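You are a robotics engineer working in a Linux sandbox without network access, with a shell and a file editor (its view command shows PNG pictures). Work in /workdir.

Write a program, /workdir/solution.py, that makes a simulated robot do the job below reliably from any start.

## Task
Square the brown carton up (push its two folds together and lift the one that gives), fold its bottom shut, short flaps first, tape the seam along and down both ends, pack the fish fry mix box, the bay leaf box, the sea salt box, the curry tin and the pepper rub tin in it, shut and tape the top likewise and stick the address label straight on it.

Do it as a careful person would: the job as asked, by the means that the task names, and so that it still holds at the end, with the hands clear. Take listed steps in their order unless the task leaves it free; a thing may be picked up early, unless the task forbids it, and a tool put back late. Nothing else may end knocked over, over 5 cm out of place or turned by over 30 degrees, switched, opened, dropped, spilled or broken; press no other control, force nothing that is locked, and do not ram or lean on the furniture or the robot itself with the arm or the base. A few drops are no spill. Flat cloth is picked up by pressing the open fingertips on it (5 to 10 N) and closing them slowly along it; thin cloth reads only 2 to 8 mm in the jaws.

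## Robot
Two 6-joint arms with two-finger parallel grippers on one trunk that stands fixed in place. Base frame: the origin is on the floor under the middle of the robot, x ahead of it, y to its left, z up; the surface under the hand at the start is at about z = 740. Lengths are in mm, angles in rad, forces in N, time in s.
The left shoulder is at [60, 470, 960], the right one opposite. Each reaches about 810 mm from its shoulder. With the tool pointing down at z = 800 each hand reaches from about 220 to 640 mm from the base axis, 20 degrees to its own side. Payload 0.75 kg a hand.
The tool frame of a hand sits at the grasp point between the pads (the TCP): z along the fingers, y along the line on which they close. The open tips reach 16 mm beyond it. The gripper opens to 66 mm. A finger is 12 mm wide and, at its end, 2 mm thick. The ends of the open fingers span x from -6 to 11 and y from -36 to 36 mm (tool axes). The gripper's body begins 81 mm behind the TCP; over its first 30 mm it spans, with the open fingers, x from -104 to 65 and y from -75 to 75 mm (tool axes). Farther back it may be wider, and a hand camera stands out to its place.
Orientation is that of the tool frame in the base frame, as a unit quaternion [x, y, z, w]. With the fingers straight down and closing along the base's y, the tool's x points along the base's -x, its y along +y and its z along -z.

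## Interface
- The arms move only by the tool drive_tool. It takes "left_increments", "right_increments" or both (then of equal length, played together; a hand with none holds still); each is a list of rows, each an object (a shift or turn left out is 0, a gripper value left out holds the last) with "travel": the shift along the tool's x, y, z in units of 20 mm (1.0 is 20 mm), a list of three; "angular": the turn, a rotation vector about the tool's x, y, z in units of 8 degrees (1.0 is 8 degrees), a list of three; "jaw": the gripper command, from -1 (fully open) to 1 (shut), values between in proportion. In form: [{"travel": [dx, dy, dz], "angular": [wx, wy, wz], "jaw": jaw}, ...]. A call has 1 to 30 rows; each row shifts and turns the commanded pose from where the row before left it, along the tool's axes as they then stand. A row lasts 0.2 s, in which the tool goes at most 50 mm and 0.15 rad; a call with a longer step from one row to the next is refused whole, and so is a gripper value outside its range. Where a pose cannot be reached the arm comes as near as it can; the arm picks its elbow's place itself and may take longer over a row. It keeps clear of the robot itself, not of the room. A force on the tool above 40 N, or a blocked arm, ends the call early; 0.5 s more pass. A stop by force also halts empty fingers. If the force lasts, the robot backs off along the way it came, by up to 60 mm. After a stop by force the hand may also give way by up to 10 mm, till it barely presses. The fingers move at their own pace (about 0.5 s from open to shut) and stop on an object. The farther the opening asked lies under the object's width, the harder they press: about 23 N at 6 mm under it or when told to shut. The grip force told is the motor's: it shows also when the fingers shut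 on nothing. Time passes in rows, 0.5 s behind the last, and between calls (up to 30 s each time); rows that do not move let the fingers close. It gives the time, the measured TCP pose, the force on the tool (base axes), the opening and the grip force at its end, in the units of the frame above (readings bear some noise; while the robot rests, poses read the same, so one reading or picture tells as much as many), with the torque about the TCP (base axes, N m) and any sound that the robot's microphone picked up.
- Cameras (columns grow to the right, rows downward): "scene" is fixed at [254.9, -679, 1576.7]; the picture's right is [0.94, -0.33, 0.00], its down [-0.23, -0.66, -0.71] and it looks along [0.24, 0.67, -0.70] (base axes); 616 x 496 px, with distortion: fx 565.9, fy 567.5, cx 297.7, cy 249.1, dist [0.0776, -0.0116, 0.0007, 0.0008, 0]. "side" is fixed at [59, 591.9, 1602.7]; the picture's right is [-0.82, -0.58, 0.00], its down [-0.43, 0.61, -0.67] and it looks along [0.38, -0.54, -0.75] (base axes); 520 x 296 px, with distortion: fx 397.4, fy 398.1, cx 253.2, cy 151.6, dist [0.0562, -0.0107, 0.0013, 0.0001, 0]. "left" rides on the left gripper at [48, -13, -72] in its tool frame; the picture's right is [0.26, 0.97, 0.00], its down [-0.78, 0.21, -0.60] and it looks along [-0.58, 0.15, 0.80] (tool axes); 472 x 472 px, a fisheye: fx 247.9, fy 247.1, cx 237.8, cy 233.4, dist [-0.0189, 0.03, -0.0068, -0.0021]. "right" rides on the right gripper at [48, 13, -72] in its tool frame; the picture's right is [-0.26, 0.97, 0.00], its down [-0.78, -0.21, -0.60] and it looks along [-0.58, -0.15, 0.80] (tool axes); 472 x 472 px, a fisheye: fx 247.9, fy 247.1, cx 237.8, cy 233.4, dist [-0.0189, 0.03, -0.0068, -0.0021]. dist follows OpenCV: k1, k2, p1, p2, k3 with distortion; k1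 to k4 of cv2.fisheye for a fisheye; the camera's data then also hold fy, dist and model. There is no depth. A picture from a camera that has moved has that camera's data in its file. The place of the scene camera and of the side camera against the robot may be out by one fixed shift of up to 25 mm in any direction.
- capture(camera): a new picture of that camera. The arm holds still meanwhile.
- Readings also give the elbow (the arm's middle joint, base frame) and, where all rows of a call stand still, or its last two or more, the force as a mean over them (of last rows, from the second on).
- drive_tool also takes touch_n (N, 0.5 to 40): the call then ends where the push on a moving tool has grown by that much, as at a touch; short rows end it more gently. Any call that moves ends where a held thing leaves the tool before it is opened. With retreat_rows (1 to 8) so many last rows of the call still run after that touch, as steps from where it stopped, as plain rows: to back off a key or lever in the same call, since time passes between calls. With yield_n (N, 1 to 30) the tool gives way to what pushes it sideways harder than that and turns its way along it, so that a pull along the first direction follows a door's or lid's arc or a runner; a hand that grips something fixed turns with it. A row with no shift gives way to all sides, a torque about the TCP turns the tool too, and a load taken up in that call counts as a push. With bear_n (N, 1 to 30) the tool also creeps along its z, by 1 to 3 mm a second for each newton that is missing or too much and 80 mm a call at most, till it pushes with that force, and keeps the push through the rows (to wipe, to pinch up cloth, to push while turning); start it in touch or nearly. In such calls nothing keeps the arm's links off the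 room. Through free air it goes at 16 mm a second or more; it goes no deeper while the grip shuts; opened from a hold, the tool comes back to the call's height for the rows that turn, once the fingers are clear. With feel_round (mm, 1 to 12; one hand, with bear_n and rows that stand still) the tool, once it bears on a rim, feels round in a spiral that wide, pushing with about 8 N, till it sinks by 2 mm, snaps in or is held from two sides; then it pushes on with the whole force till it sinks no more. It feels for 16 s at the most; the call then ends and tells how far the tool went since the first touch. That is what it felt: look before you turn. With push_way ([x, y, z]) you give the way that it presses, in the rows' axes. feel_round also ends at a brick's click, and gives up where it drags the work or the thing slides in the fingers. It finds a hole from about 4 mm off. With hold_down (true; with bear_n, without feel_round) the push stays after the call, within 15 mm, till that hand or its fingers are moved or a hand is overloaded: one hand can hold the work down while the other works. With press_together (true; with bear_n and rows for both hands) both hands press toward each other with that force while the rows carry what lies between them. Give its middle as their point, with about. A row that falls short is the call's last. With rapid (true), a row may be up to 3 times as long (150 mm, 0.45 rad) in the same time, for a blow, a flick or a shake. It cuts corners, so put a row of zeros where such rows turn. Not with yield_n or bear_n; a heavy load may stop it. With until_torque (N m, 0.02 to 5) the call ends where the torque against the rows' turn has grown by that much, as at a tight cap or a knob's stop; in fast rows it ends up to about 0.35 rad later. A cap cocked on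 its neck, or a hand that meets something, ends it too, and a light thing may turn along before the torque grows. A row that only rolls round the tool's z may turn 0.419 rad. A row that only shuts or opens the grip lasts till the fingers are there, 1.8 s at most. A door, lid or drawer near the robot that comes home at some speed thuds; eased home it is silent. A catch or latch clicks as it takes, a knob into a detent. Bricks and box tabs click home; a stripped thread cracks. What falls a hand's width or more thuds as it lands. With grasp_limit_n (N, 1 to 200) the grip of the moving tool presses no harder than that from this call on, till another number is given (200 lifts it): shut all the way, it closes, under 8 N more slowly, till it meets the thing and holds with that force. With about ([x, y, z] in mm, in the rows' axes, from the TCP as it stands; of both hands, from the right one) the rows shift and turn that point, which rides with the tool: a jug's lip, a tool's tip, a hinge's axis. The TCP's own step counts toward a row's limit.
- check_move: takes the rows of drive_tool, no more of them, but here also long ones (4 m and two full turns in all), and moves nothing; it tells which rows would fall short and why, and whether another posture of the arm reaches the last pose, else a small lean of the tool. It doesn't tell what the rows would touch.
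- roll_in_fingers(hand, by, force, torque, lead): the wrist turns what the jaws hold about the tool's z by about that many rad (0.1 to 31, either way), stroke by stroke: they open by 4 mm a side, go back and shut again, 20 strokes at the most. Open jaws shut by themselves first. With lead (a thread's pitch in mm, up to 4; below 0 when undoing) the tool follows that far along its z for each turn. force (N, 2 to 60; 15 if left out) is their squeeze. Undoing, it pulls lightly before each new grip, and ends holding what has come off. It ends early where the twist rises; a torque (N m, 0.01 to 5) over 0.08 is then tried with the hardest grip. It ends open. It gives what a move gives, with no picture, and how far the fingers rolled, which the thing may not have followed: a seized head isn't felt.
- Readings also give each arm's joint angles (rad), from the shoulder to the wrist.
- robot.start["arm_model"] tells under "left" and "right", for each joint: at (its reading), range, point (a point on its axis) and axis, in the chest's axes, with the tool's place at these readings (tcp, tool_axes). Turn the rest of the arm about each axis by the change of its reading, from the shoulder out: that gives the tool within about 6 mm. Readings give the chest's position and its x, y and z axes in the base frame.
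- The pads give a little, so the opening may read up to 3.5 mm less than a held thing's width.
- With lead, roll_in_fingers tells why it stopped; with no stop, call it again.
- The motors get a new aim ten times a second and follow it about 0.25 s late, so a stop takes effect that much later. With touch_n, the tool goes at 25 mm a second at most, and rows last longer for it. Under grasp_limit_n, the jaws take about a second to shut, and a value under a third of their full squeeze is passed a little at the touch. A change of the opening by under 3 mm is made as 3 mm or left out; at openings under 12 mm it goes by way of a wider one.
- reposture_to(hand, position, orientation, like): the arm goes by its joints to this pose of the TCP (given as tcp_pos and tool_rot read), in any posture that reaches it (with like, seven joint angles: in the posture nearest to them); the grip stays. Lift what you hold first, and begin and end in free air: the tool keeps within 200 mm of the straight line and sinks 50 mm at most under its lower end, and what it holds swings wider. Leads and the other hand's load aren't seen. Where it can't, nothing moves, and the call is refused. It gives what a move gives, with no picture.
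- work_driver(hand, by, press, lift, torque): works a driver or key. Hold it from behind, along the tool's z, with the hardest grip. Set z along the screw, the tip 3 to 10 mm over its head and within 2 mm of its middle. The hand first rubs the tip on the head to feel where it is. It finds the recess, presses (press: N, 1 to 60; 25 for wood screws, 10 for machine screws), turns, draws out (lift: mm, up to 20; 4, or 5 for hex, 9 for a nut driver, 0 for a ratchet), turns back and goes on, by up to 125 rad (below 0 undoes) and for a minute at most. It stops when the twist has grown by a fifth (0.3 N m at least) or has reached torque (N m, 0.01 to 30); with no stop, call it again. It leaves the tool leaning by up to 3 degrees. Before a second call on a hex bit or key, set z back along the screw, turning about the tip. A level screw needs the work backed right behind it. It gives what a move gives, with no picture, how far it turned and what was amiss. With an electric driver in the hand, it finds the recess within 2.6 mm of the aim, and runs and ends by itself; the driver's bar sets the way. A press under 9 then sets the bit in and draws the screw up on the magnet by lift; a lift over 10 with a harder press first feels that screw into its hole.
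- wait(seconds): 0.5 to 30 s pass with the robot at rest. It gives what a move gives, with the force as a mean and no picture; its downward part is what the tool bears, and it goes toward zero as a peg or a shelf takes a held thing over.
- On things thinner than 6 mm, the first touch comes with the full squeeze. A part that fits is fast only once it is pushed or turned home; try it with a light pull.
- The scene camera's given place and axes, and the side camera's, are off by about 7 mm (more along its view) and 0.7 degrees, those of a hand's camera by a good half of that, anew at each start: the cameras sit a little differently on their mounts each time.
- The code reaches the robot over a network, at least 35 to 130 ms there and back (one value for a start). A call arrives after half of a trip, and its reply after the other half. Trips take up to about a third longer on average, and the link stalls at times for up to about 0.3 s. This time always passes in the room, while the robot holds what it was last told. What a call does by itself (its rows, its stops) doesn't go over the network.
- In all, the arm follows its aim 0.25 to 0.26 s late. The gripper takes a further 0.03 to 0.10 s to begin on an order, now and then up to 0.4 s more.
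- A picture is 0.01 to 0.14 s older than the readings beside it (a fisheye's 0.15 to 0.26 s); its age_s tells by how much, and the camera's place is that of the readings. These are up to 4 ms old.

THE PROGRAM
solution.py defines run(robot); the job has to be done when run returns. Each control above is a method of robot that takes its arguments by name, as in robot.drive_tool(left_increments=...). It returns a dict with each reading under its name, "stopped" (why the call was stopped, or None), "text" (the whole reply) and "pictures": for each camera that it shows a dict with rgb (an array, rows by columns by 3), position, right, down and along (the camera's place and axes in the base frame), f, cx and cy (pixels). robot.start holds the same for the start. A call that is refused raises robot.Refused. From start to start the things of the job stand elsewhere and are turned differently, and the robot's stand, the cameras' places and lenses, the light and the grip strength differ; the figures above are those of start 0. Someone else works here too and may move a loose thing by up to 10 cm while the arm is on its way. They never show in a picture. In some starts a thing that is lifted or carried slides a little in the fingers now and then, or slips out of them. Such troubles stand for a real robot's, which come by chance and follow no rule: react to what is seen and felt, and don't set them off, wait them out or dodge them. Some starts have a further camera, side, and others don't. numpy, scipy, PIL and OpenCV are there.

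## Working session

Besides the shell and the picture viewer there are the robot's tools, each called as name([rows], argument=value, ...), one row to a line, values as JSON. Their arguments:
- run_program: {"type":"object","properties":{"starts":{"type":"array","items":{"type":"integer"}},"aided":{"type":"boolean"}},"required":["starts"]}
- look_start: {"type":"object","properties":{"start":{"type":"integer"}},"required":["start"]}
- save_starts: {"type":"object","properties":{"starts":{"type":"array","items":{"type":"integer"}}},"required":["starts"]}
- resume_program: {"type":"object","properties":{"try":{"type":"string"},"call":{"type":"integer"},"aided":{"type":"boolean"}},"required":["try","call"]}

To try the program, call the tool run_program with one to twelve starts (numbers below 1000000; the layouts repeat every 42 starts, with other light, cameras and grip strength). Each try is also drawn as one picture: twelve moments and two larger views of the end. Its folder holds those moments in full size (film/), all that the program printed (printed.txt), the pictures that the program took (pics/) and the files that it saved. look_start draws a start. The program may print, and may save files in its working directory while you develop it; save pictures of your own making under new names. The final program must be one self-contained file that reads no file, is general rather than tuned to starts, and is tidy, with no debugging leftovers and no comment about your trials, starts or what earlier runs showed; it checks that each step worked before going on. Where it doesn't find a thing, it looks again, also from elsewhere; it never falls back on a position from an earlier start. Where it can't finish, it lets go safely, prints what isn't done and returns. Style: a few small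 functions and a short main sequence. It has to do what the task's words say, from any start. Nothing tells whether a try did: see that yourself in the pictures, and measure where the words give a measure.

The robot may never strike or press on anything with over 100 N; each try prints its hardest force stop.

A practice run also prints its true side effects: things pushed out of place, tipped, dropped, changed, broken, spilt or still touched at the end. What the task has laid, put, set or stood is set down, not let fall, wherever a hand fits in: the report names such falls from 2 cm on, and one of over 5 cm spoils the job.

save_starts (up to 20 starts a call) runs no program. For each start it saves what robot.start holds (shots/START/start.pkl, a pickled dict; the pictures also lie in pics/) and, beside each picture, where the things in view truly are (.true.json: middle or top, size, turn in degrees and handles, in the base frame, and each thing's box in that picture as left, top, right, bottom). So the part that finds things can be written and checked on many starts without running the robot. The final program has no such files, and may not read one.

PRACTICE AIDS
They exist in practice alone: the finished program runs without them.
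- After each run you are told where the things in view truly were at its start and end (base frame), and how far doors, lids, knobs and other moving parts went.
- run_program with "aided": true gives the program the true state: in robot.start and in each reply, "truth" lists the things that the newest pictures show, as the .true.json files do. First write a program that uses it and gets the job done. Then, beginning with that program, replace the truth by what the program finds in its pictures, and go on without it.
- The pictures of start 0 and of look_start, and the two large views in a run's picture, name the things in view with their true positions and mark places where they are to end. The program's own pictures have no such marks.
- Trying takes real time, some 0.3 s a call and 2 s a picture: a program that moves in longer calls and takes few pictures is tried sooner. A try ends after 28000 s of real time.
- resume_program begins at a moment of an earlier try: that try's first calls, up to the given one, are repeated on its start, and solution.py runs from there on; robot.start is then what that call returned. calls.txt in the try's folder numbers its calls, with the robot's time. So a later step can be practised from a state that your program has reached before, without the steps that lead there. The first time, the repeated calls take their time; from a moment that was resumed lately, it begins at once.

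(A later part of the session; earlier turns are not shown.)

```bash
cd /workdir && ls && wc -l src/*.py exp/*.py tools/*
```

```text
exp
layouts.pkl
pics
runs
shots
solution.py
src
start0
tools
v
   86 src/00_geometry.py
  182 src/10_arm.py
   65 src/20_vision.py
  133 src/30_calibrate.py
   23 src/50_gun.py
   55 src/dev.py
   11 exp/fing.py
   17 exp/gun1.py
   15 exp/gun2.py
   14 exp/gun3.py
   25 exp/gun4.py
   16 exp/gun5.py
   22 exp/keep.py
   22 exp/sq1.py
   30 exp/sq10.py
   19 exp/sq11.py
   31 exp/sq12.py
   37 exp/sq13.py
   24 exp/sq14.py
   26 exp/sq15.py
   28 exp/sq16.py
   20 exp/sq2.py
   11 exp/sq3.py
   27 exp/sq4.py
   32 exp/sq5.py
   29 exp/sq6.py
   25 exp/sq7.py
   30 exp/sq8.py
   21 exp/sq9.py
   15 exp/touch.py
   55 exp/x0.py
   10 tools/build.py
   37 tools/cam.py
   33 tools/clear.py
   19 tools/idan.py
   62 tools/idfit.py
   27 tools/idmodel.py
   38 tools/kin.py
    3 tools/last.sh
   25 tools/lib.py
   20 tools/mont.py
    4 tools/pics.sh
   14 tools/tab.py
 1438 total
```

```bash
cd /workdir && cat src/00_geometry.py src/10_arm.py src/20_vision.py
```

```text
"""Set up, pack, tape and label a carton with two arms."""
import cv2
import numpy as np
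from scipy.ndimage import map_coordinates
from scipy.optimize import least_squares
from scipy.spatial.transform import Rotation

X, Y, Z = np.eye(3)
DEG = np.pi / 180
TABLE = 740.0


class Failed(Exception):
    """A step did not work and cannot be put right."""


# ---------------------------------------------------------------- geometry

def unit(v):
    return np.asarray(v, float) / np.linalg.norm(v)


def rot(vector):
    return cv2.Rodrigues(np.array(vector, float))[0]


def rotvec(R):
    return Rotation.from_matrix(R[:3, :3]).as_rotvec()


def pose(p=(0, 0, 0), R=np.eye(3)):
    T = np.eye(4)
    T[:3, :3], T[:3, 3] = R, p
    return T


def shift(x=0.0, y=0.0, z=0.0):
    return pose((x, y, z))


def turn(axis, angle, about=(0, 0, 0)):
    R = rot(np.asarray(axis, float) * angle)
    return pose(about - R @ about, R)


def inv(T):
    return pose(-T[:3, :3].T @ T[:3, 3], T[:3, :3].T)


def apply(T, points):
    return np.asarray(points, float) @ T[:3, :3].T + T[:3, 3]


def placed(x, y, yaw, z=TABLE):
    return pose((x, y, z), rot(Z * yaw))


def yaw_of(T):
    return np.arctan2(T[1, 0], T[0, 0])


def wrap(angle, period=2 * np.pi):
    return (angle + period / 2) % period - period / 2


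def tool(p, along, closing, point=(0, 0, 0)):
    """Tool pose with the fingers `along`, closing along `closing` and the tool's `point` at p."""
    z = unit(along)
    y = unit(closing - z * (z @ closing))
    R = np.column_stack([np.cross(y, z), y, z])
    return pose(p - R @ point, R)


def between(A, B, t):
    R = A[:3, :3] @ rot(rotvec(inv(A) @ B) * t)
    return pose(A[:3, 3] + t * (B - A)[:3, 3], R)


def gap(A, B):
    """Distance and angle between two poses."""
    return np.linalg.norm((A - B)[:3, 3]), np.linalg.norm(rotvec(inv(A) @ B))


def skew(v):
    return np.array([[0, -v[2], v[1]], [v[2], 0, -v[0]], [-v[1], v[0], 0]])


# ---------------------------------------------------------------- arms

LOW = np.array([-3.054, -1.815, 0.035, -3.054, -1.833, -3.054])
HIGH = np.array([3.054, 1.222, 3.107, 3.054, 2.199, 3.054])
UPPER_ARM, ELBOW_SET, FOREARM, HAND = np.hypot(60, 300), np.arctan2(60, 300), 300.0, 199.7
REST = np.array([0.6, 0.4, 1.6, 0.0, 1.2, 0.0])
# Spread of the calibration terms: joint zeros, joint scales, droop, base shift and tilt, camera shift and tilt.
SPREAD = np.r_[np.array([0.6, 0.6, 0.6, 2, 2, 2]) * DEG, [0.5 * DEG] * 6, [0.2 * DEG] * 4,
               [3.0] * 3, [0.3 * DEG] * 3, 2.5, 2.5, 6.0, [0.4 * DEG] * 3]


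class Arm:
    """One arm: kinematics, its calibration and the pose that it was last told."""

    def __init__(self, name, side, reply):
        self.name, self.side = name, side
        self.shoulder = np.array([60.0, 470.0 * side, 960.0])
        self.terms = np.zeros(len(SPREAD))
        self.update(reply)
        self.aim = self.read

    def update(self, reply):
        def value(key):
            return np.array(reply[f"{self.name}_{key}"], float)
        self.read = pose(value("tcp_pos"), Rotation.from_quat(value("tool_rot")).as_matrix())
        self.q = np.delete(value("joint angles"), 2)
        self.force, self.opening = value("contact_force"), float(value("opening"))

    def chain(self, q):
        """Tool pose, and a point and the axis of each joint."""
        R, points, axes = np.eye(3), [self.shoulder], []
        links = ((0, 0, 0), (60, 0, 300), (0, 0, FOREARM), (0, 0, 0), (0, 0, 0), (0, 0, HAND))
        roll = -self.side * Z
        for angle, axis, link in zip(q, (roll, Y, Y, roll, Y, roll), links):
            axes.append(R @ axis)
            R = R @ rot(axis * angle)
            points.append(points[-1] + R @ link)
        return pose(points[-1], R), np.array(points[:-1]), np.array(axes)

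    def solve(self, T, flipped=False):
        """Joint angles for a tool pose, or None beyond the arm's reach."""
        w = T[:3, 3] - HAND * T[:3, 2] - self.shoulder
        c = (w @ w - UPPER_ARM ** 2 - FOREARM ** 2) / (2 * UPPER_ARM * FOREARM)
        if abs(c) > 1:
            return None
        yaw, bend, s = np.arctan2(w[1], w[0]), np.arccos(c), -1 if flipped else 1
        lean = np.arctan2(np.hypot(w[0], w[1]), w[2]) - np.arctan2(FOREARM * np.sin(bend), UPPER_ARM + FOREARM * c)
        M = (rot(Z * yaw) @ rot(Y * (lean + bend))).T @ T[:3, :3]
        return np.array([-self.side * yaw, lean - ELBOW_SET, bend + ELBOW_SET,
                         -self.side * np.arctan2(s * M[1, 2], s * M[0, 2]), s * np.arccos(np.clip(M[2, 2], -1, 1)),
                         -self.side * np.arctan2(s * M[2, 1], -s * M[2, 0])])

    def slack(self, T):
        """How far (rad) a pose stays from joint limits, full stretch and a straight wrist."""
        q = self.solve(T)
        if q is None:
            return -1.0
        return min((q - LOW).min(), (HIGH - q).min(), q[2] - 0.4, q[4] - 0.2)

    def basis(self, q):
        """Effect of each calibration term on the tool (shift at the TCP, turn), without the camera's terms."""
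        T, points, axes = self.chain(q)
        J = np.vstack([np.cross(axes, T[:3, 3] - points).T, axes.T])
        masses = ((0.8, 0.3 * points[1] + 0.7 * points[2], 2), (0.75, (points[2] + points[3]) / 2, 4),
                  (0.85, apply(T, (-8, 0, -115)), 6))
        load = np.array([sum(np.cross(p - points[j], -0.00981 * m * Z) @ axes[j] for m, p, n in masses if j < n)
                         for j in range(6)])
        base = np.block([[np.eye(3), -skew(T[:3, 3] - self.shoulder)], [np.zeros((3, 3)), np.eye(3)]])
        return np.hstack([J, J * (q - REST), (J * load)[:, 1:5], base])

    def corrected(self, read, q):
        """True tool pose for a pose that the motors read."""
        error = self.basis(q) @ self.terms[:-6]
        return pose(read[:3, 3] + error[:3], rot(error[3:]) @ read[:3, :3])

    def as_read(self, T):
        """Pose that the motors read when the tool truly is at T."""
        read = T
        for _ in range(2):
            q = self.solve(read)
            if q is None:
                raise Failed(f"the {self.name} arm cannot reach {np.round(T[:3, 3])}")
            error = self.basis(q) @ self.terms[:-6]
            read = pose(T[:3, 3] - error[:3], rot(-error[3:]) @ T[:3, :3])
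        return read

    @property
    def pose(self):
        return self.corrected(self.read, self.q)

    @property
    def goal(self):
        """True pose that belongs to the commanded one."""
        return self.corrected(self.aim, self.q)


def jaw_for(opening):
    return float(np.clip(1 - opening / 33.0, -1, 1))


class Rig:
    """The robot: moves in true poses of the base frame, and takes pictures."""

    def __init__(self, robot):
        self.robot, self.reply = robot, robot.start
        self.left, self.right = Arm("left", 1, robot.start), Arm("right", -1, robot.start)
        self.arms = (self.left, self.right)
        self.fixed = {name: np.eye(4) for name in ("scene", "side") if name in robot.start["pictures"]}

    def note(self, reply):
        self.reply = reply
        for arm in self.arms:
            arm.update(reply)
        return reply["stopped"]

    def play(self, aims, openings=None, **options):
        """Send one commanded pose per row for each arm in `aims`. Returns why it stopped, if it did."""
        for first in range(0, len(next(iter(aims.values()))), 30):
            rows = {}
            for arm, path in aims.items():
                rows[arm.name + "_increments"] = part = []
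                for T in path[first:first + 30]:
                    step, arm.aim = inv(arm.aim) @ T, T
                    part.append({"travel": list(step[:3, 3] / 20), "angular": list(rotvec(step) / (8 * DEG))})
                if openings and arm in openings:
                    part[0]["jaw"] = jaw_for(openings[arm])
            stopped = self.note(self.robot.drive_tool(**rows, **options))
            if "out of reach" in self.reply["text"]:
                stopped = stopped or "out of reach"
            if stopped:
                for arm in aims:
                    arm.aim = arm.read
                return stopped
        return None

    def move(self, ways, speed=150, openings=None, **options):
        """Go straight through the waypoints of each arm (equally many), at `speed` mm/s at most."""
        ways = {arm: [arm.aim] + [arm.as_read(T) for T in (way if isinstance(way, list) else [way])]
                for arm, way in ways.items()}
        aims = {arm: [] for arm in ways}
        for k in range(1, len(next(iter(ways.values())))):
            gaps = np.max([gap(way[k - 1], way[k]) for way in ways.values()], axis=0)
            count = int(np.ceil(max(gaps[0] / (0.2 * speed), gaps[1] / min(0.14, speed / 900), 1e-3)))
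            for arm, way in ways.items():
                aims[arm] += [between(way[k - 1], way[k], (i + 1) / count) for i in range(count)]
        return self.play(aims, openings, **options)

    def swing(self, goals, openings=None):
        """Go to a pose of each arm evenly by its joints."""
        ends = {arm: (arm.solve(arm.aim), arm.solve(arm.as_read(T))) for arm, T in goals.items()}
        count = 2
        while True:
            aims = {arm: [arm.chain(a + (b - a) * t)[0] for t in np.linspace(0, 1, count + 1)]
                    for arm, (a, b) in ends.items()}
            worst = np.max([gap(A, B) for path in aims.values() for A, B in zip(path, path[1:])], axis=0)
            need = max(worst[0] / 42, worst[1] / 0.14)
            if need <= 1:
                return self.play({arm: path[1:] for arm, path in aims.items()}, openings)
            count = int(count * need) + 1

    def settle(self, goals, within=1.2):
        """Take out what friction and droop leave between the tools and their goals."""
        for _ in range(4):
            aims = {}
            for arm, T in goals.items():
                off, angle = gap(arm.pose, T)
                if off > within or angle > 0.8 * DEG:
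                    step = inv(arm.pose) @ T
                    aims[arm] = [arm.aim @ between(np.eye(4), step, min(0.9, 30 / off, 0.12 / angle))]
            if not aims or self.play(aims):
                return

    def grip(self, openings, **options):
        return self.play({arm: [arm.aim] * 3 for arm in openings}, openings, **options)

    def look(self, camera):
        """A new picture of a fixed camera (by name) or of an arm's camera."""
        name = camera if isinstance(camera, str) else camera.name
        view = View(self.robot.capture(camera=name)["pictures"][name])
        return view.moved(self.fixed[name] @ view.T) if name in self.fixed else view.on(camera)


# ---------------------------------------------------------------- pictures

class View:
    """A picture with its camera."""

    def __init__(self, picture):
        self.rgb = np.asarray(picture["rgb"])
        axes = np.column_stack([picture[key] for key in ("right", "down", "along")])
        self.T = pose(picture["position"], Rotation.from_matrix(axes).as_matrix())
        self.focal = np.array([picture["f"], picture.get("fy", picture["f"])], float)
        self.centre = np.array([picture["cx"], picture["cy"]], float)
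        self.dist = np.array(picture.get("dist", np.zeros(5)), float)
        self.fisheye = picture.get("model") == "fisheye"

    def moved(self, T):
        view = object.__new__(View)
        view.__dict__.update(self.__dict__, T=T)
        return view

    def on(self, arm):
        """The same picture with its camera where the arm's calibration puts it."""
        self.given, self.read, self.q, self.opening = self.T, arm.read, arm.q, arm.opening
        return self.recalibrated(arm)

    def recalibrated(self, arm):
        self.tool = arm.corrected(self.read, self.q)
        return self.moved(self.tool @ inv(self.read) @ self.given @ pose(arm.terms[-6:-3], rot(arm.terms[-3:])))

    def project(self, points):
        x, y, z = np.moveaxis((np.asarray(points, float) - self.T[:3, 3]) @ self.T[:3, :3], -1, 0)
        k = self.dist
        if self.fisheye:
            r = np.hypot(x, y) + 1e-9
            t = np.arctan2(r, z)
            scale = np.minimum(t, 1.5) * np.polyval([*k[3::-1], 1], np.minimum(t, 1.2) ** 2) / r
            u, v = x * scale, y * scale
        else:
            x, y = np.clip(x / np.maximum(z, 1), -2, 2), np.clip(y / np.maximum(z, 1), -2, 2)
            r2 = np.minimum(x * x + y * y, 1.5)
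            scale = np.polyval([k[4], k[1], k[0], 1], r2)
            u = x * scale + 2 * k[2] * x * y + k[3] * (r2 + 2 * x * x)
            v = y * scale + 2 * k[3] * x * y + k[2] * (r2 + 2 * y * y)
        return np.stack([u, v], -1) * self.focal + self.centre

    def inside(self, pixels, margin=3):
        ok = ((pixels >= margin) & (pixels < np.array(self.rgb.shape[1::-1]) - margin)).all(-1)
        return ok & (np.linalg.norm(pixels - self.centre, axis=-1) < 252) if self.fisheye else ok

    def rays(self, pixels):
        K = np.array([[self.focal[0], 0, self.centre[0]], [0, self.focal[1], self.centre[1]], [0, 0, 1]])
        undistort = cv2.fisheye.undistortPoints if self.fisheye else cv2.undistortPoints
        flat = undistort(np.array(pixels, float).reshape(-1, 1, 2), K, self.dist).reshape(-1, 2)
        return np.c_[flat, np.ones(len(flat))] @ self.T[:3, :3].T

    def on_level(self, pixels, z):
        rays = self.rays(pixels)
        return self.T[:3, 3] + rays * ((z - self.T[2, 3]) / rays[:, 2:])

    def sample(self, image, pixels):
        """Values of an image of this view's size at pixels given in an array of two or three dimensions."""
        grid = np.asarray(pixels, np.float32).reshape(len(pixels), -1, 2)
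        values = cv2.remap(image, grid[..., 0], grid[..., 1], cv2.INTER_LINEAR)
        return values.reshape(pixels.shape[:-1] + image.shape[2:])
```

```bash
cd /workdir && cat src/30_calibrate.py src/50_gun.py src/dev.py tools/build.py
```

```text
# ---------------------------------------------------------------- the flat carton and self-calibration

def flat_edges():
    """Points on the flat carton's top face: place, inward direction, and kind (0 rim, 1 slot, 2 crease)."""
    lines = []
    for s in (1, -1):
        lines += [((-110, s * 131.5, 6.9), (42, s * 131.5, 12.7), -s * Y, 0),
                  ((58, s * 135.5, 13.5), (282, s * 135.5, 13), -s * Y, 0),
                  ((287, s * 55, 12.5), (287, s * 130, 12.5), -X, 0),
                  ((-117, s * 55, 6.5), (-117, s * 125, 6.5), X, 0),
                  ((50, s * 55, 13), (50, s * 125, 13), X, 1),
                  ((-110, s * 46.5, 6.9), (42, s * 46.5, 12.7), Y, 2),
                  ((58, s * 50.5, 13.5), (282, s * 50.5, 13), Y, 2)]
    points = np.vstack([np.linspace(a, b, 14) for a, b, _, _ in lines])
    return points, np.repeat([line[2] for line in lines], 14, 0), np.repeat([line[3] for line in lines], 14)


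def profiles(view, image, points, inward, along, reach):
    """An image sampled across edges: the profiles, their offsets, and the pixels with their normals."""
    pixels = view.project(points)
    tangent = view.project(points + along) - pixels
    tangent /= np.linalg.norm(tangent, axis=1, keepdims=True) + 1e-9
    normal = tangent[:, ::-1] * [-1, 1]
    normal *= np.where((normal * (view.project(points + inward) - pixels)).sum(1) < 0, -1, 1)[:, None]
    offsets = np.arange(-reach - 2, reach + 2.01, 0.25)
    across = pixels[:, None] + offsets[:, None] * normal[:, None]
    values = np.mean([view.sample(image, across + d * tangent[:, None]) for d in range(-2, 3)], axis=0)
    return values, offsets[8:-8], pixels, normal


def gripper_mask(view):
    """Where a picture is dull and grey, as the robot is."""
    rgb = cv2.GaussianBlur(view.rgb, (0, 0), 1).astype(np.float32)
    dull = (rgb[..., 0] - rgb[..., 2] < 12) & (rgb[..., 1] < 150)
    return cv2.dilate(cv2.morphologyEx(dull.astype(np.uint8), cv2.MORPH_OPEN, np.ones((7, 7))), np.ones((9, 9)))


def sight_flat(view, flat, reach):
    """Camera pose relative to the flat carton, with the information matrix of (shift, turn), or None."""
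    grey = cv2.GaussianBlur(view.rgb[..., :2].mean(-1).astype(np.float32), (0, 0), 0.7)
    hidden, (points, inward, kind) = gripper_mask(view), flat_edges()
    start, x = inv(flat) @ view.T, np.zeros(6)

    def camera(x):
        return view.moved(pose(start[:3, 3] + x[:3], rot(x[3:]) @ start[:3, :3]))

    card = np.median(view.sample(grey, camera(x).project(points + 25 * inward)))
    for reach in [r for r in (26, 22, 18, 12, 8, 4, 2.5, 2.5) if r <= reach]:
        values, offsets, pixels, normal = profiles(camera(x), grey, points, inward, np.cross(inward, Z), reach)
        step = (values[:, 12:-4] - values[:, 4:-12]) * ((values[:, 16:] > 0.75 * card) | (reach <= 4))
        line = (values[:, :-16] + values[:, 16:]) / 2 - values[:, 8:-8]
        score = np.where((kind == 0)[:, None], step, line)
        found = pixels + offsets[score.argmax(1), None] * normal
        ok = (score.max(1) > np.where(kind == 2, 3, 18)) & view.inside(found) & ((kind == 0) | (reach <= 4))
        ok &= view.sample(hidden, found) == 0
        if ok.sum() < 20:
            return None
        fit = least_squares(
            lambda x: np.r_[((camera(x).project(points[ok]) - found[ok]) * normal[ok]).sum(1), x[:3] / 30, x[3:] / 0.1],
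            x, loss="cauchy", f_scale=max(0.4, reach / 6), x_scale=[1, 1, 1, 0.003, 0.003, 0.003])
        x = fit.x
    if (abs(fit.fun) < 0.7).sum() < max(70, 0.7 * ok.sum()):
        return None
    return camera(x).T, fit.jac.T @ fit.jac


def solve_calibration(rig, sights, flat):
    """Fit both arms' terms and the flat carton's place to the sights. Returns the place and each sight's misfit."""
    n = len(SPREAD)
    floor = np.diag([0.7] * 3 + [0.1 * DEG] * 3) ** 2
    for _ in range(4):
        H = np.diag(np.r_[SPREAD, SPREAD, 100, 100, 1] ** -2.0)
        g = -H @ np.r_[rig.left.terms, rig.right.terms, 0, 0, 0]
        misfits = []
        for arm, view, relative, information in sights:
            believed, seen = view.recalibrated(arm).T, flat @ relative
            error = np.r_[(seen - believed)[:3, 3], rotvec(seen @ inv(believed))]
            lever = np.block([[np.eye(3), -skew((believed - view.tool)[:3, 3])], [np.zeros((3, 3)), np.eye(3)]])
            A = np.zeros((6, 2 * n + 3))
            first = rig.arms.index(arm) * n
            A[:, first:first + n] = np.hstack([lever @ arm.basis(view.q), np.kron(np.eye(2), believed[:3, :3])])
            A[:2, -3:-1], A[:, -1] = -np.eye(2), -np.r_[np.cross(Z, (seen - flat)[:3, 3]), Z]
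            B = np.kron(np.eye(2), flat[:3, :3])
            W = np.linalg.inv(B @ np.linalg.inv(information) @ B.T * 0.5 + floor)
            misfits.append(np.sqrt(error @ W @ error / 6))
            H, g = H + A.T @ W @ A, g + A.T @ W @ error
        step = np.linalg.solve(H, g)
        rig.left.terms, rig.right.terms = rig.left.terms + step[:n], rig.right.terms + step[n:2 * n]
        flat = placed(*(flat[:2, 3] + step[-3:-1]), yaw_of(flat) + step[-1])
    return flat, np.array(misfits)


def gaze(eye, target, roll):
    """Tool pose that aims the hand's camera from about `eye` at `target`; at roll 0 the camera is uppermost."""
    along = unit(np.subtract(target, eye))
    return tool(eye, along, np.cross(along, Z)) @ turn(Z, roll) @ turn(Y, 0.5) @ shift(-48, 0, 72)


def calibration_poses(arm, target):
    """Varied poses, high over the table, from which the hand's camera sees the whole flat carton."""
    poses = []
    for x, y, z, roll in ((380, 200, 1130, 0), (330, 330, 1030, -50), (470, 260, 1050, -80), (430, 150, 1150, -130),
                          (300, 220, 1060, 40), (400, 310, 1000, 80), (470, 210, 1100, 120), (340, 150, 1130, 150),
                          (420, 250, 1020, 20), (300, 290, 1120, -20)):
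        eye = np.array([x, arm.side * y + 0.5 * target[1], z])
        poses.append(gaze(eye, target, arm.side * roll * DEG))
    return poses


def calibrate(rig, flat):
    """Find the arms' and cameras' errors from views of the flat carton. Returns the carton's place."""
    sights = []
    middle = apply(flat, (85, 0, 0))
    for k, poses in enumerate(zip(*[calibration_poses(arm, middle) for arm in rig.arms])):
        goals = {arm: T for arm, T in zip(rig.arms, poses) if arm.slack(T) > 0.1}
        if goals:
            rig.swing(goals)
            rig.note(rig.robot.wait(seconds=0.5))
        for arm in goals:
            view = rig.look(arm)
            sight = sight_flat(view, flat, 26 if k < 3 else 12)
            if sight:
                sights.append((arm, view, *sight))
                flat, misfits = solve_calibration(rig, sights, flat)
    print("misfits", np.round(misfits, 1))
    for name in rig.fixed:
        view = rig.look(name)
        sight = sight_flat(view, flat, 22)
        if sight:
            rig.fixed[name] = flat @ sight[0] @ inv(view.T)
    return flat



# ---------------------------------------------------------------- the tape gun
# Gun frame: x to the nose, z up along the roller while the gun lies on its side, origin on the table.

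ROLLER = np.array([139.5, -47.5, 0.0])
ROLLER_RADIUS = 12.0
GUN_MID = 29.0
GUN_GRIP = tool(np.array([-52, -14, 29.0]), -Z, Y)


def gun_rolled(lying, t, heading):
    """The gun part t of the way from lying to standing on its roller, whose lower rim stays in place."""
    rim = apply(lying, ROLLER - ROLLER_RADIUS * Y)
    yaw = yaw_of(lying) + (heading - yaw_of(lying)) * t * t
    return (pose(rim, rot(Z * yaw)) @ turn(X, 80 * DEG * t) @ shift(y=ROLLER_RADIUS)
            @ turn(Z, -60 * DEG * t) @ pose(-ROLLER))


def gun_upright(centre, travel, pitch):
    """The gun with its roller's middle at `centre`, to be drawn along `travel`, the handle raised by `pitch`."""
    frame = pose(centre, np.column_stack([-travel, Z, np.cross(-travel, Z)]))
    return frame @ turn(Z, -pitch) @ pose(-ROLLER - GUN_MID * Z)

# ---- DEV HARNESS
import pickle, base64, time, traceback
np.set_printoptions(precision=1, suppress=True, linewidth=200)
class Tap:
    def __init__(s, robot, n0=0):
        s.r=robot; s.n=n0; s.start=robot.start; s.Refused=robot.Refused; s.truth={}; s.t=robot.start.get('time_s'); s.keep(robot.start); s.log=[]
    def keep(s, rep):
        s.now={t['name']:t for t in rep.get('truth',[])}
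        s.truth.update(s.now); s.t=rep.get('time_s',s.t)
    def __getattr__(s, name):
        def f(**kw):
            rep=getattr(s.r,name)(**kw); s.n+=1; s.keep(rep)
            s.log.append((s.n,name,{k:v for k,v in rep.items() if k not in('pictures','text')}))
            if rep.get('stopped'): print('  [%d] STOPPED'%s.n, rep['stopped'][:75])
            extra=[l for l in rep.get('text','').split('\n') if l and not l.startswith(('time_s','left_','right_','chest','taken','left joints','right joints','stopped','stops so far'))]
            if extra: print('  [%d]'%s.n, ' | '.join(extra)[:260])
            return rep
        return f
def save(rig, job, tag=''):
    st=dict(arms={a.name:{k:v for k,v in a.__dict__.items()} for a in rig.arms}, rig={k:v for k,v in rig.__dict__.items() if k not in('robot','reply','left','right','arms')}, job=dict(job.__dict__), truth=rig.robot.truth)
    pickle.dump(st,open('state_%d.pkl'%rig.robot.n,'wb')); print('== CHECKPOINT',tag,'call',rig.robot.n,'t',rig.robot.t)
class Bag: pass
_note=Rig.note; DATA=[]
def _n(s,rep):
    r=_note(s,rep)
    if not r:
        for a in s.arms: DATA.append((s.robot.n,a.name,a.aim,a.read,a.q,a.force,rep[a.name+'_torque']))
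    return r
Rig.note=_n
def boot(robot):
    if STATE is None: return Rig(Tap(robot)), (Job() if 'Job' in globals() else Bag())
    st=pickle.loads(base64.b64decode(STATE)); tap=Tap(robot,CALL0); tap.truth={**st['truth'],**tap.truth}
    rig=object.__new__(Rig); rig.robot=tap; rig.reply=robot.start
    for n in('left','right'):
        a=object.__new__(Arm); a.__dict__.update(st['arms'][n]); setattr(rig,n,a)
    rig.arms=(rig.left,rig.right); rig.__dict__.update(st['rig']); job=Job() if 'Job' in globals() else Bag(); job.__dict__.update(st['job'])
    return rig, job
def true_place(rig,name):
    t=rig.robot.truth[name]; return placed(*t['centre'][:2],t['yaw']*DEG)
def tell(rig,tag=''):
    T=rig.robot.now; c=T.get('brown carton',{})
    ab=lambda n:''.join(w[0] for w in n.split()[2:]).upper()
    print('[%d] %s'%(rig.robot.n,tag),'C',c.get('centre'),c.get('yaw'),c.get('tilt'),' '.join('%s=%d'%(ab(n),t['now']) for n,t in sorted(T.items()) if 'now' in t and n.startswith('brown') and abs(t['now'])>=1),
          '| L',rig.left.pose[:3,3].round().astype(int),rig.left.force.round().astype(int),round(rig.left.opening),'R',rig.right.pose[:3,3].round().astype(int),rig.right.force.round().astype(int),round(rig.right.opening))
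def snap(rig,*cams):
    return [rig.look(c) for c in (cams or ('scene',))]
def run(robot):
    import contextlib
    with open('out.txt','w') as f, contextlib.redirect_stdout(f):
        rig,job=boot(robot)
        try: experiment(rig,job)
        except Exception: print(traceback.format_exc()[-900:])
        save(rig,job,'end')
    pickle.dump(rig.robot.log,open('log.pkl','wb')); pickle.dump(DATA,open('data.pkl','wb'))
#!/usr/bin/env python3
# build.py [exp/file.py [run_dir call]]  -> solution.py  (no args: final program)
import sys,glob,base64
src=''.join(open(f).read() for f in sorted(glob.glob('/workdir/src/[0-9]*.py')))
if len(sys.argv)>1:
    st='None';c=0
    if len(sys.argv)>2:
        c=int(sys.argv[3]); st=repr(base64.b64encode(open(f'/workdir/runs/{sys.argv[2]}/state_{c}.pkl','rb').read()).decode())
    src+=open('/workdir/src/dev.py').read()+f'\nSTATE={st}\nCALL0={c}\n'+open(sys.argv[1]).read()
compile(src,'s','exec'); open('/workdir/solution.py','w').write(src)
```

```bash
cd /workdir && cat exp/sq13.py exp/sq15.py exp/sq12.py; cat tools/lib.py tools/clear.py tools/pics.sh tools/last.sh; ls runs; ls runs/032*
```

```text
TIP=(-3,0,16)
def fold_hand(F,s,a,z,lean):
    return F@tool(np.array([a,0,z]),(s*np.sin(lean*DEG),0,-np.cos(lean*DEG)),s*Y,TIP)
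def experiment(rig,job):
    L,R=rig.arms; F=job.flat
    def tip(a): return apply(inv(F)@a.pose,TIP)
    def show(t=''):
        d=np.linalg.norm(tip(L)-tip(R))-3; T=rig.robot.now; c=T.get('brown carton',{})
        print(rig.robot.n,t,tip(L),tip(R),L.force.round(),R.force.round(),'D %.1f th %.1f'%(d,np.arccos(np.clip((d*d-240**2-170**2)/2/240/170,-1,1))/DEG),T.get('brown carton left wall',{}).get('now'),c.get('centre'),c.get('yaw'),c.get('tilt'))
    def step(l,r,n=2):
        rig.play({a:[pose(F[:3,:3]@np.array(d,float))@a.aim]*n for a,d in((L,l),(R,r))}); show()
    rig.swing({L:fold_hand(F,1,-128,100,19),R:fold_hand(F,-1,298,100,24)},openings={L:4,R:4})
    rig.move({L:fold_hand(F,1,-126,20,19),R:fold_hand(F,-1,298,20,24)})
    for a,T in((L,fold_hand(F,1,-126,-15,19)),(R,fold_hand(F,-1,298,-15,24))):
        rig.move({a:T},speed=20,touch_n=8); show('touch')
    step((0,0,-4),(0,0,0))
    g={R:fold_hand(F,-1,295,9.5,24)}
    rig.move(g,speed=40); rig.settle(g,0.6); show('at')
    step((3,0,0),(-12,0,-1))
    for k in range(4): step((3,0,0),(-6,0,0))
    for k in range(3): step((0,0,0),(0,0,9))
    def folds(th,tilt,ae,hover):
        E=np.array([ae,4+hover])
        return E+241.5*np.array([-np.cos(tilt*DEG),np.sin(tilt*DEG)]), E+171.5*np.array([np.cos((th-tilt)*DEG),np.sin((th-tilt)*DEG)])
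    def go(states):
        ways={L:[],R:[]}
        for th,tilt,ae,hover,lean,press in states:
            l,r=folds(th,tilt,ae,hover); u=unit(r-l)*press; l=l+u; r=r-u
            ways[L].append(fold_hand(F,1,*l,lean)); ways[R].append(fold_hand(F,-1,*r,24))
        rig.move(ways,speed=80); show(str(states[-1][:4]))
    go([(15,0,120,-3,19,15)]); go([(25,0,120,-3,19,11)]); go([(40,0,120,-2,22,7)]); save(rig,job,'40')
    go([(50,3,130,4,35,5)]); go([(60,6,190,6,40,4)]); go([(75,9,240,6,45,3)])
    go([(90,12,250,6,50,3),(105,14,250,6,57,2)]); go([(113,15,250,6,62,2)]); snap(rig,'scene')
    go([(103,9,250,4,58,1)]); go([(95,5,250,2,54,0)]); go([(90,4,250,0,50,0)]); go([(86,3,250,0,47,0)])
    rig.move({L:pose(F[:3,:3]@[-15,0,5])@L.goal,R:pose(F[:3,:3]@[15,0,10])@R.goal}); show('free')
    rig.move({L:pose(F[:3,:3]@[-25,0,60])@L.goal,R:pose(F[:3,:3]@[30,0,10])@R.goal}); show('free')
    rig.note(rig.robot.wait(seconds=5)); show(); snap(rig,'scene')
TIP=(-3,0,16)
def fold_hand(F,s,a,z,lean,b=0):
    return F@tool(np.array([a,b,z]),(s*np.sin(lean*DEG),0,-np.cos(lean*DEG)),s*Y,TIP)
def experiment(rig,job):
    L,R=rig.arms; F0=F=job.flat
    def tip(a): return apply(inv(F0)@a.pose,TIP)
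    def show(t=''):
        T=rig.robot.now; c=rig.robot.truth.get('brown carton',{}); g=lambda n:apply(inv(F0),T['brown carton '+n]['centre']).round() if 'brown carton '+n in T else None
        print(rig.robot.n,t,tip(L),tip(R),L.force.round(),R.force.round(),T.get('brown carton left wall',{}).get('now'),g('left wall'),g('back wall'),g('right wall'))
    def step(l,r,n=2,t=None):
        rig.play({a:[pose(F[:3,:3]@np.array(d,float))@a.aim]*n for a,d in((L,l),(R,r))})
        if t: show(t)
    rig.swing({L:fold_hand(F,1,-128,100,21),R:fold_hand(F,-1,298,100,24)})
    for op,zr in((4,9.5),(66,9.5),(66,11.5),(4,7.5)):
        print('---',op,zr); F=true_place(rig,'brown carton')
        rig.move({L:fold_hand(F,1,-128,30,21),R:fold_hand(F,-1,304,30,24)},openings={L:op,R:op})
        for a,T in((L,fold_hand(F,1,-128,-15,21)),(R,fold_hand(F,-1,304,-15,24))):
            rig.move({a:T},speed=20,touch_n=8)
        step((0,0,-4),(0,0,-3),t='down')
        g={R:fold_hand(F,-1,296,zr,24)}
        rig.move(g,speed=40); rig.settle(g,0.6)
        step((3,0,0),(-12,0,-1)); step((6,0,0),(-12,0,0)); step((6,0,0),(-12,0,0),t='sq')
        step((0,0,0),(0,14,0),t='b+'); step((0,0,0),(0,-28,0),t='b-'); step((0,0,0),(0,14,0),t='b0')
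        step((0,0,0),(0,0,12),t='up'); step((0,0,0),(0,0,10),t='up')
        step((0,0,0),(0,0,-15)); step((-15,0,0),(40,0,0))
        rig.move({L:fold_hand(F,1,-132,40,21),R:fold_hand(F,-1,304,40,24)}); show('off')
TIP=(-3,0,16)
def diagonal(th): return np.hypot(240+170*np.cos(th),170*np.sin(th))
def fold_hands(D,th,leans,press,b=0):
    """D: frame at diagonal's middle, x from left to right fold."""
    return [D@tool(np.array([-s*(diagonal(th)/2+1.5-press),b,0]),(s*np.sin(l),0,-np.cos(l)),s*Y,TIP) for s,l in zip((1,-1),leans)]
def experiment(rig,job):
    L,R=rig.arms; F=job.flat
    def tip(a): return apply(a.pose,TIP)
    def show(t=''):
        d=np.linalg.norm(tip(L)-tip(R))-3
        tell(rig,t+' th=%.1f'%(np.arccos(np.clip((d*d-240**2-170**2)/2/240/170,-1,1))/DEG))
    show()
    pl,pr=apply(inv(F),tip(L)),apply(inv(F),tip(R)); mid=(pl+pr)/2
    psi=np.arctan2(pr[2]-pl[2],pr[0]-pl[0])
    ll=np.arccos(-L.pose[2,2])-psi; lr=np.arccos(-R.pose[2,2])+psi
    print(pl,pr,psi/DEG,ll/DEG,lr/DEG)
    def go(states):
        ways={L:[],R:[]}
        for z,ps,th,l1,l2,roll in states:
            D=F@shift(mid[0],mid[1],z)@turn(X,-roll*DEG)@turn(Y,-ps*DEG)
            for a,T in zip(rig.arms,fold_hands(D,th*DEG,(l1*DEG,l2*DEG),3)): ways[a].append(T)
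        print('  slack',[round(min(a.slack(T) for T in ways[a]),2) for a in rig.arms])
        rig.move(ways,speed=100); show(str(states[-1]))
    go([(mid[2]+15,psi/DEG-2,56,10,45,0),(120,12,58,25,45,0)])
    go([(150,5,66,40,45,0),(180,0,80,50,48,0)])
    go([(205,0,95,60,50,0),(225,0,108,66,52,0)]); snap(rig,'scene','side')
    for r in (30,60,90): go([(228,0,109,66,52,r-15),(228,0,110,66,52,r)])
    snap(rig,'scene','side')
    go([(160,0,111,66,52,90)]); go([(138,0,113,66,52,90)])
    for th in (104,96,90,84): go([(138,0,th,66,52,90)])
    go([(138,0,65,66,52,90)]); snap(rig,'scene','side',L,R)
import glob,json,pickle,sys
from PIL import Image
sys.path.insert(0,'/workdir/tools')
from mont import mont
for _f in sorted(glob.glob('/workdir/src/[0-9]*.py')): exec(compile(open(_f).read(),_f,'exec'))
np.set_printoptions(precision=2,suppress=True,linewidth=200)
class Fake:
    def __init__(s,n=0): s.start=pickle.load(open(f'/workdir/shots/{n}/start.pkl','rb'))
def loadpic(path):
    d=json.load(open(path.replace('.png','.json'))); d['rgb']=np.array(Image.open(path).convert('RGB')); return d
def asview(d):
    v=object.__new__(View); v.__dict__.update(d); return v
def rect(v,o,ex,ey,w,h,res=1.0,gain=1.0,step=None):
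    U,V=np.meshgrid((np.arange(int(w/res))-w/res/2)*res,(np.arange(int(h/res))-h/res/2)*res)
    m=v.project(np.array(o,float)+U[...,None]*np.array(ex,float)+V[...,None]*np.array(ey,float)).astype(np.float32)
    im=cv2.remap(v.rgb,m[...,0],m[...,1],cv2.INTER_CUBIC); im=(255*(im/255.)**(1/gain)).astype(np.uint8)
    if step:
        H,W=im.shape[:2]; o=im.copy()
        for k in range(-60,61):
            x=int(W/2+k*step/res);y=int(H/2+k*step/res); c=(0,255,255) if k%5==0 else (255,255,255)
            cv2.line(o,(x,0),(x,H),c,1);cv2.line(o,(0,y),(W,y),c,1)
        im=cv2.addWeighted(im,.7,o,.3,0)
    return im
def newest(): 
    return sorted(glob.glob('/workdir/runs/*'))[-1]
# offline clearance model (exec after lib.py)
def box_pts(lo,hi,step=7):
    g=[np.linspace(a,b,max(2,int(np.ceil((b-a)/step))+1)) for a,b in zip(lo,hi)]
    P=np.stack(np.meshgrid(*g,indexing='ij'),-1).reshape(-1,3)
    return P[((P==np.array(lo))|(P==np.array(hi))).any(1)]
BODY=[((-30,-76,-106),(25,76,-77)),((35,-25,-111),(65,25,-62)),((-104,-28,-132),(-58,28,-90)),((-60,-35,-135),(35,35,-100)),((-28,-28,-215),(28,28,-135))]
_body=np.vstack([box_pts(a,b,9) for a,b in BODY])
def finger_pts(opening,zmax=16):
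    P=[]
    for z in np.arange(zmax,-78,-4.):
        x0,x1=np.interp(-z,[-16,60,78],[-3,-28,-28]),np.interp(-z,[-16,60,78],[11,33,25])
        t=np.interp(-z,[-16,6,40],[2.5,7,26])
        for x in np.linspace(x0,x1,5):
            for s in(1,-1): P+=[(x,s*opening/2,z),(x,s*(opening/2+t),z)]
    return np.array(P)
def hand_pts(opening,zmax=16): return np.vstack([finger_pts(opening,zmax),_body])
def sd_box(P,T,lo,hi):
    Q=apply(inv(T),P); d=np.maximum(np.array(lo)-Q,Q-np.array(hi))
    return np.linalg.norm(np.maximum(d,0),axis=1)+np.minimum(d.max(1),0)
def carton_boxes(C,short=(0,0),long=(0,0),below=85):
    """C: body centre, x seam, z up. angles in deg for (+,-) sides"""
    B={'w+x':(C,(120,-85,-50-below),(124,85,46.5)),'w-x':(C,(-124,-85,-50-below),(-120,85,46.5)),'w+y':(C,(-120,85,-50-below),(120,89,50.5)),'w-y':(C,(-120,-89,-50-below),(120,-85,50.5))}
    for s,a,b,n in zip((1,-1),short,long,'+-'):
        B['s'+n]=(C@shift(s*122,0,46.5)@turn(Y,-s*a*DEG),(-2,-82,0),(2,82,85))
        B['l'+n]=(C@shift(0,s*87,50.5)@turn(X,s*b*DEG),(-118,-2,0),(118,2,85))
    return B
def clear(T,boxes,opening=66,zmax=16):
    P=apply(T,hand_pts(opening,zmax)); return {k:sd_box(P,*b).min() for k,b in boxes.items()}
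def hands_clear(A,B,oa=66,ob=66):
    P=apply(A,hand_pts(oa)); Q=apply(B,hand_pts(ob))
    from scipy.spatial import cKDTree
    return cKDTree(P).query(Q)[0].min()
rig0=Rig(Fake(27)); AL,AR=rig0.arms
#!/bin/bash
# pics.sh cols scale [pattern] [lastN]: montage of the newest run's pictures
d=${RUN:-$(ls -d /workdir/runs/* | tail -1)}
python3 /workdir/tools/mont.py /workdir/v/a.png $1 $2 $(ls $d/pics/*${3}*.png | grep -v '/000_' | tail -${4:-12})
#!/bin/bash
# print printed.txt of the newest run(s)
n=$(ls /workdir/runs | tail -1 | cut -d_ -f1); for d in /workdir/runs/${n}_*; do echo "## $d"; cut -c1-${1:-260} $d/out.txt $d/printed.txt 2>/dev/null| sed "s/np.float64//g; s/\.0,/,/g; s/\.0\]/]/g; s/  */ /g"; done
004_start0
005_start27
005_start32
006_start27
007_start27
008_start27
009_start27
010_start27
011_start27
012_start27
013_start27
014_start27
015_start27
016_start27
017_start27
018_start27
019_start27
020_start27
021_start27
022_start27
023_start27
024_start27
025_start27
026_start27
027_start27
028_start27
029_start27
030_start27
031_start27
032_start27
calls.txt
data.pkl
film
film.png
log.pkl
out.txt
pics
printed.txt
solution.py
state_179.pkl
```

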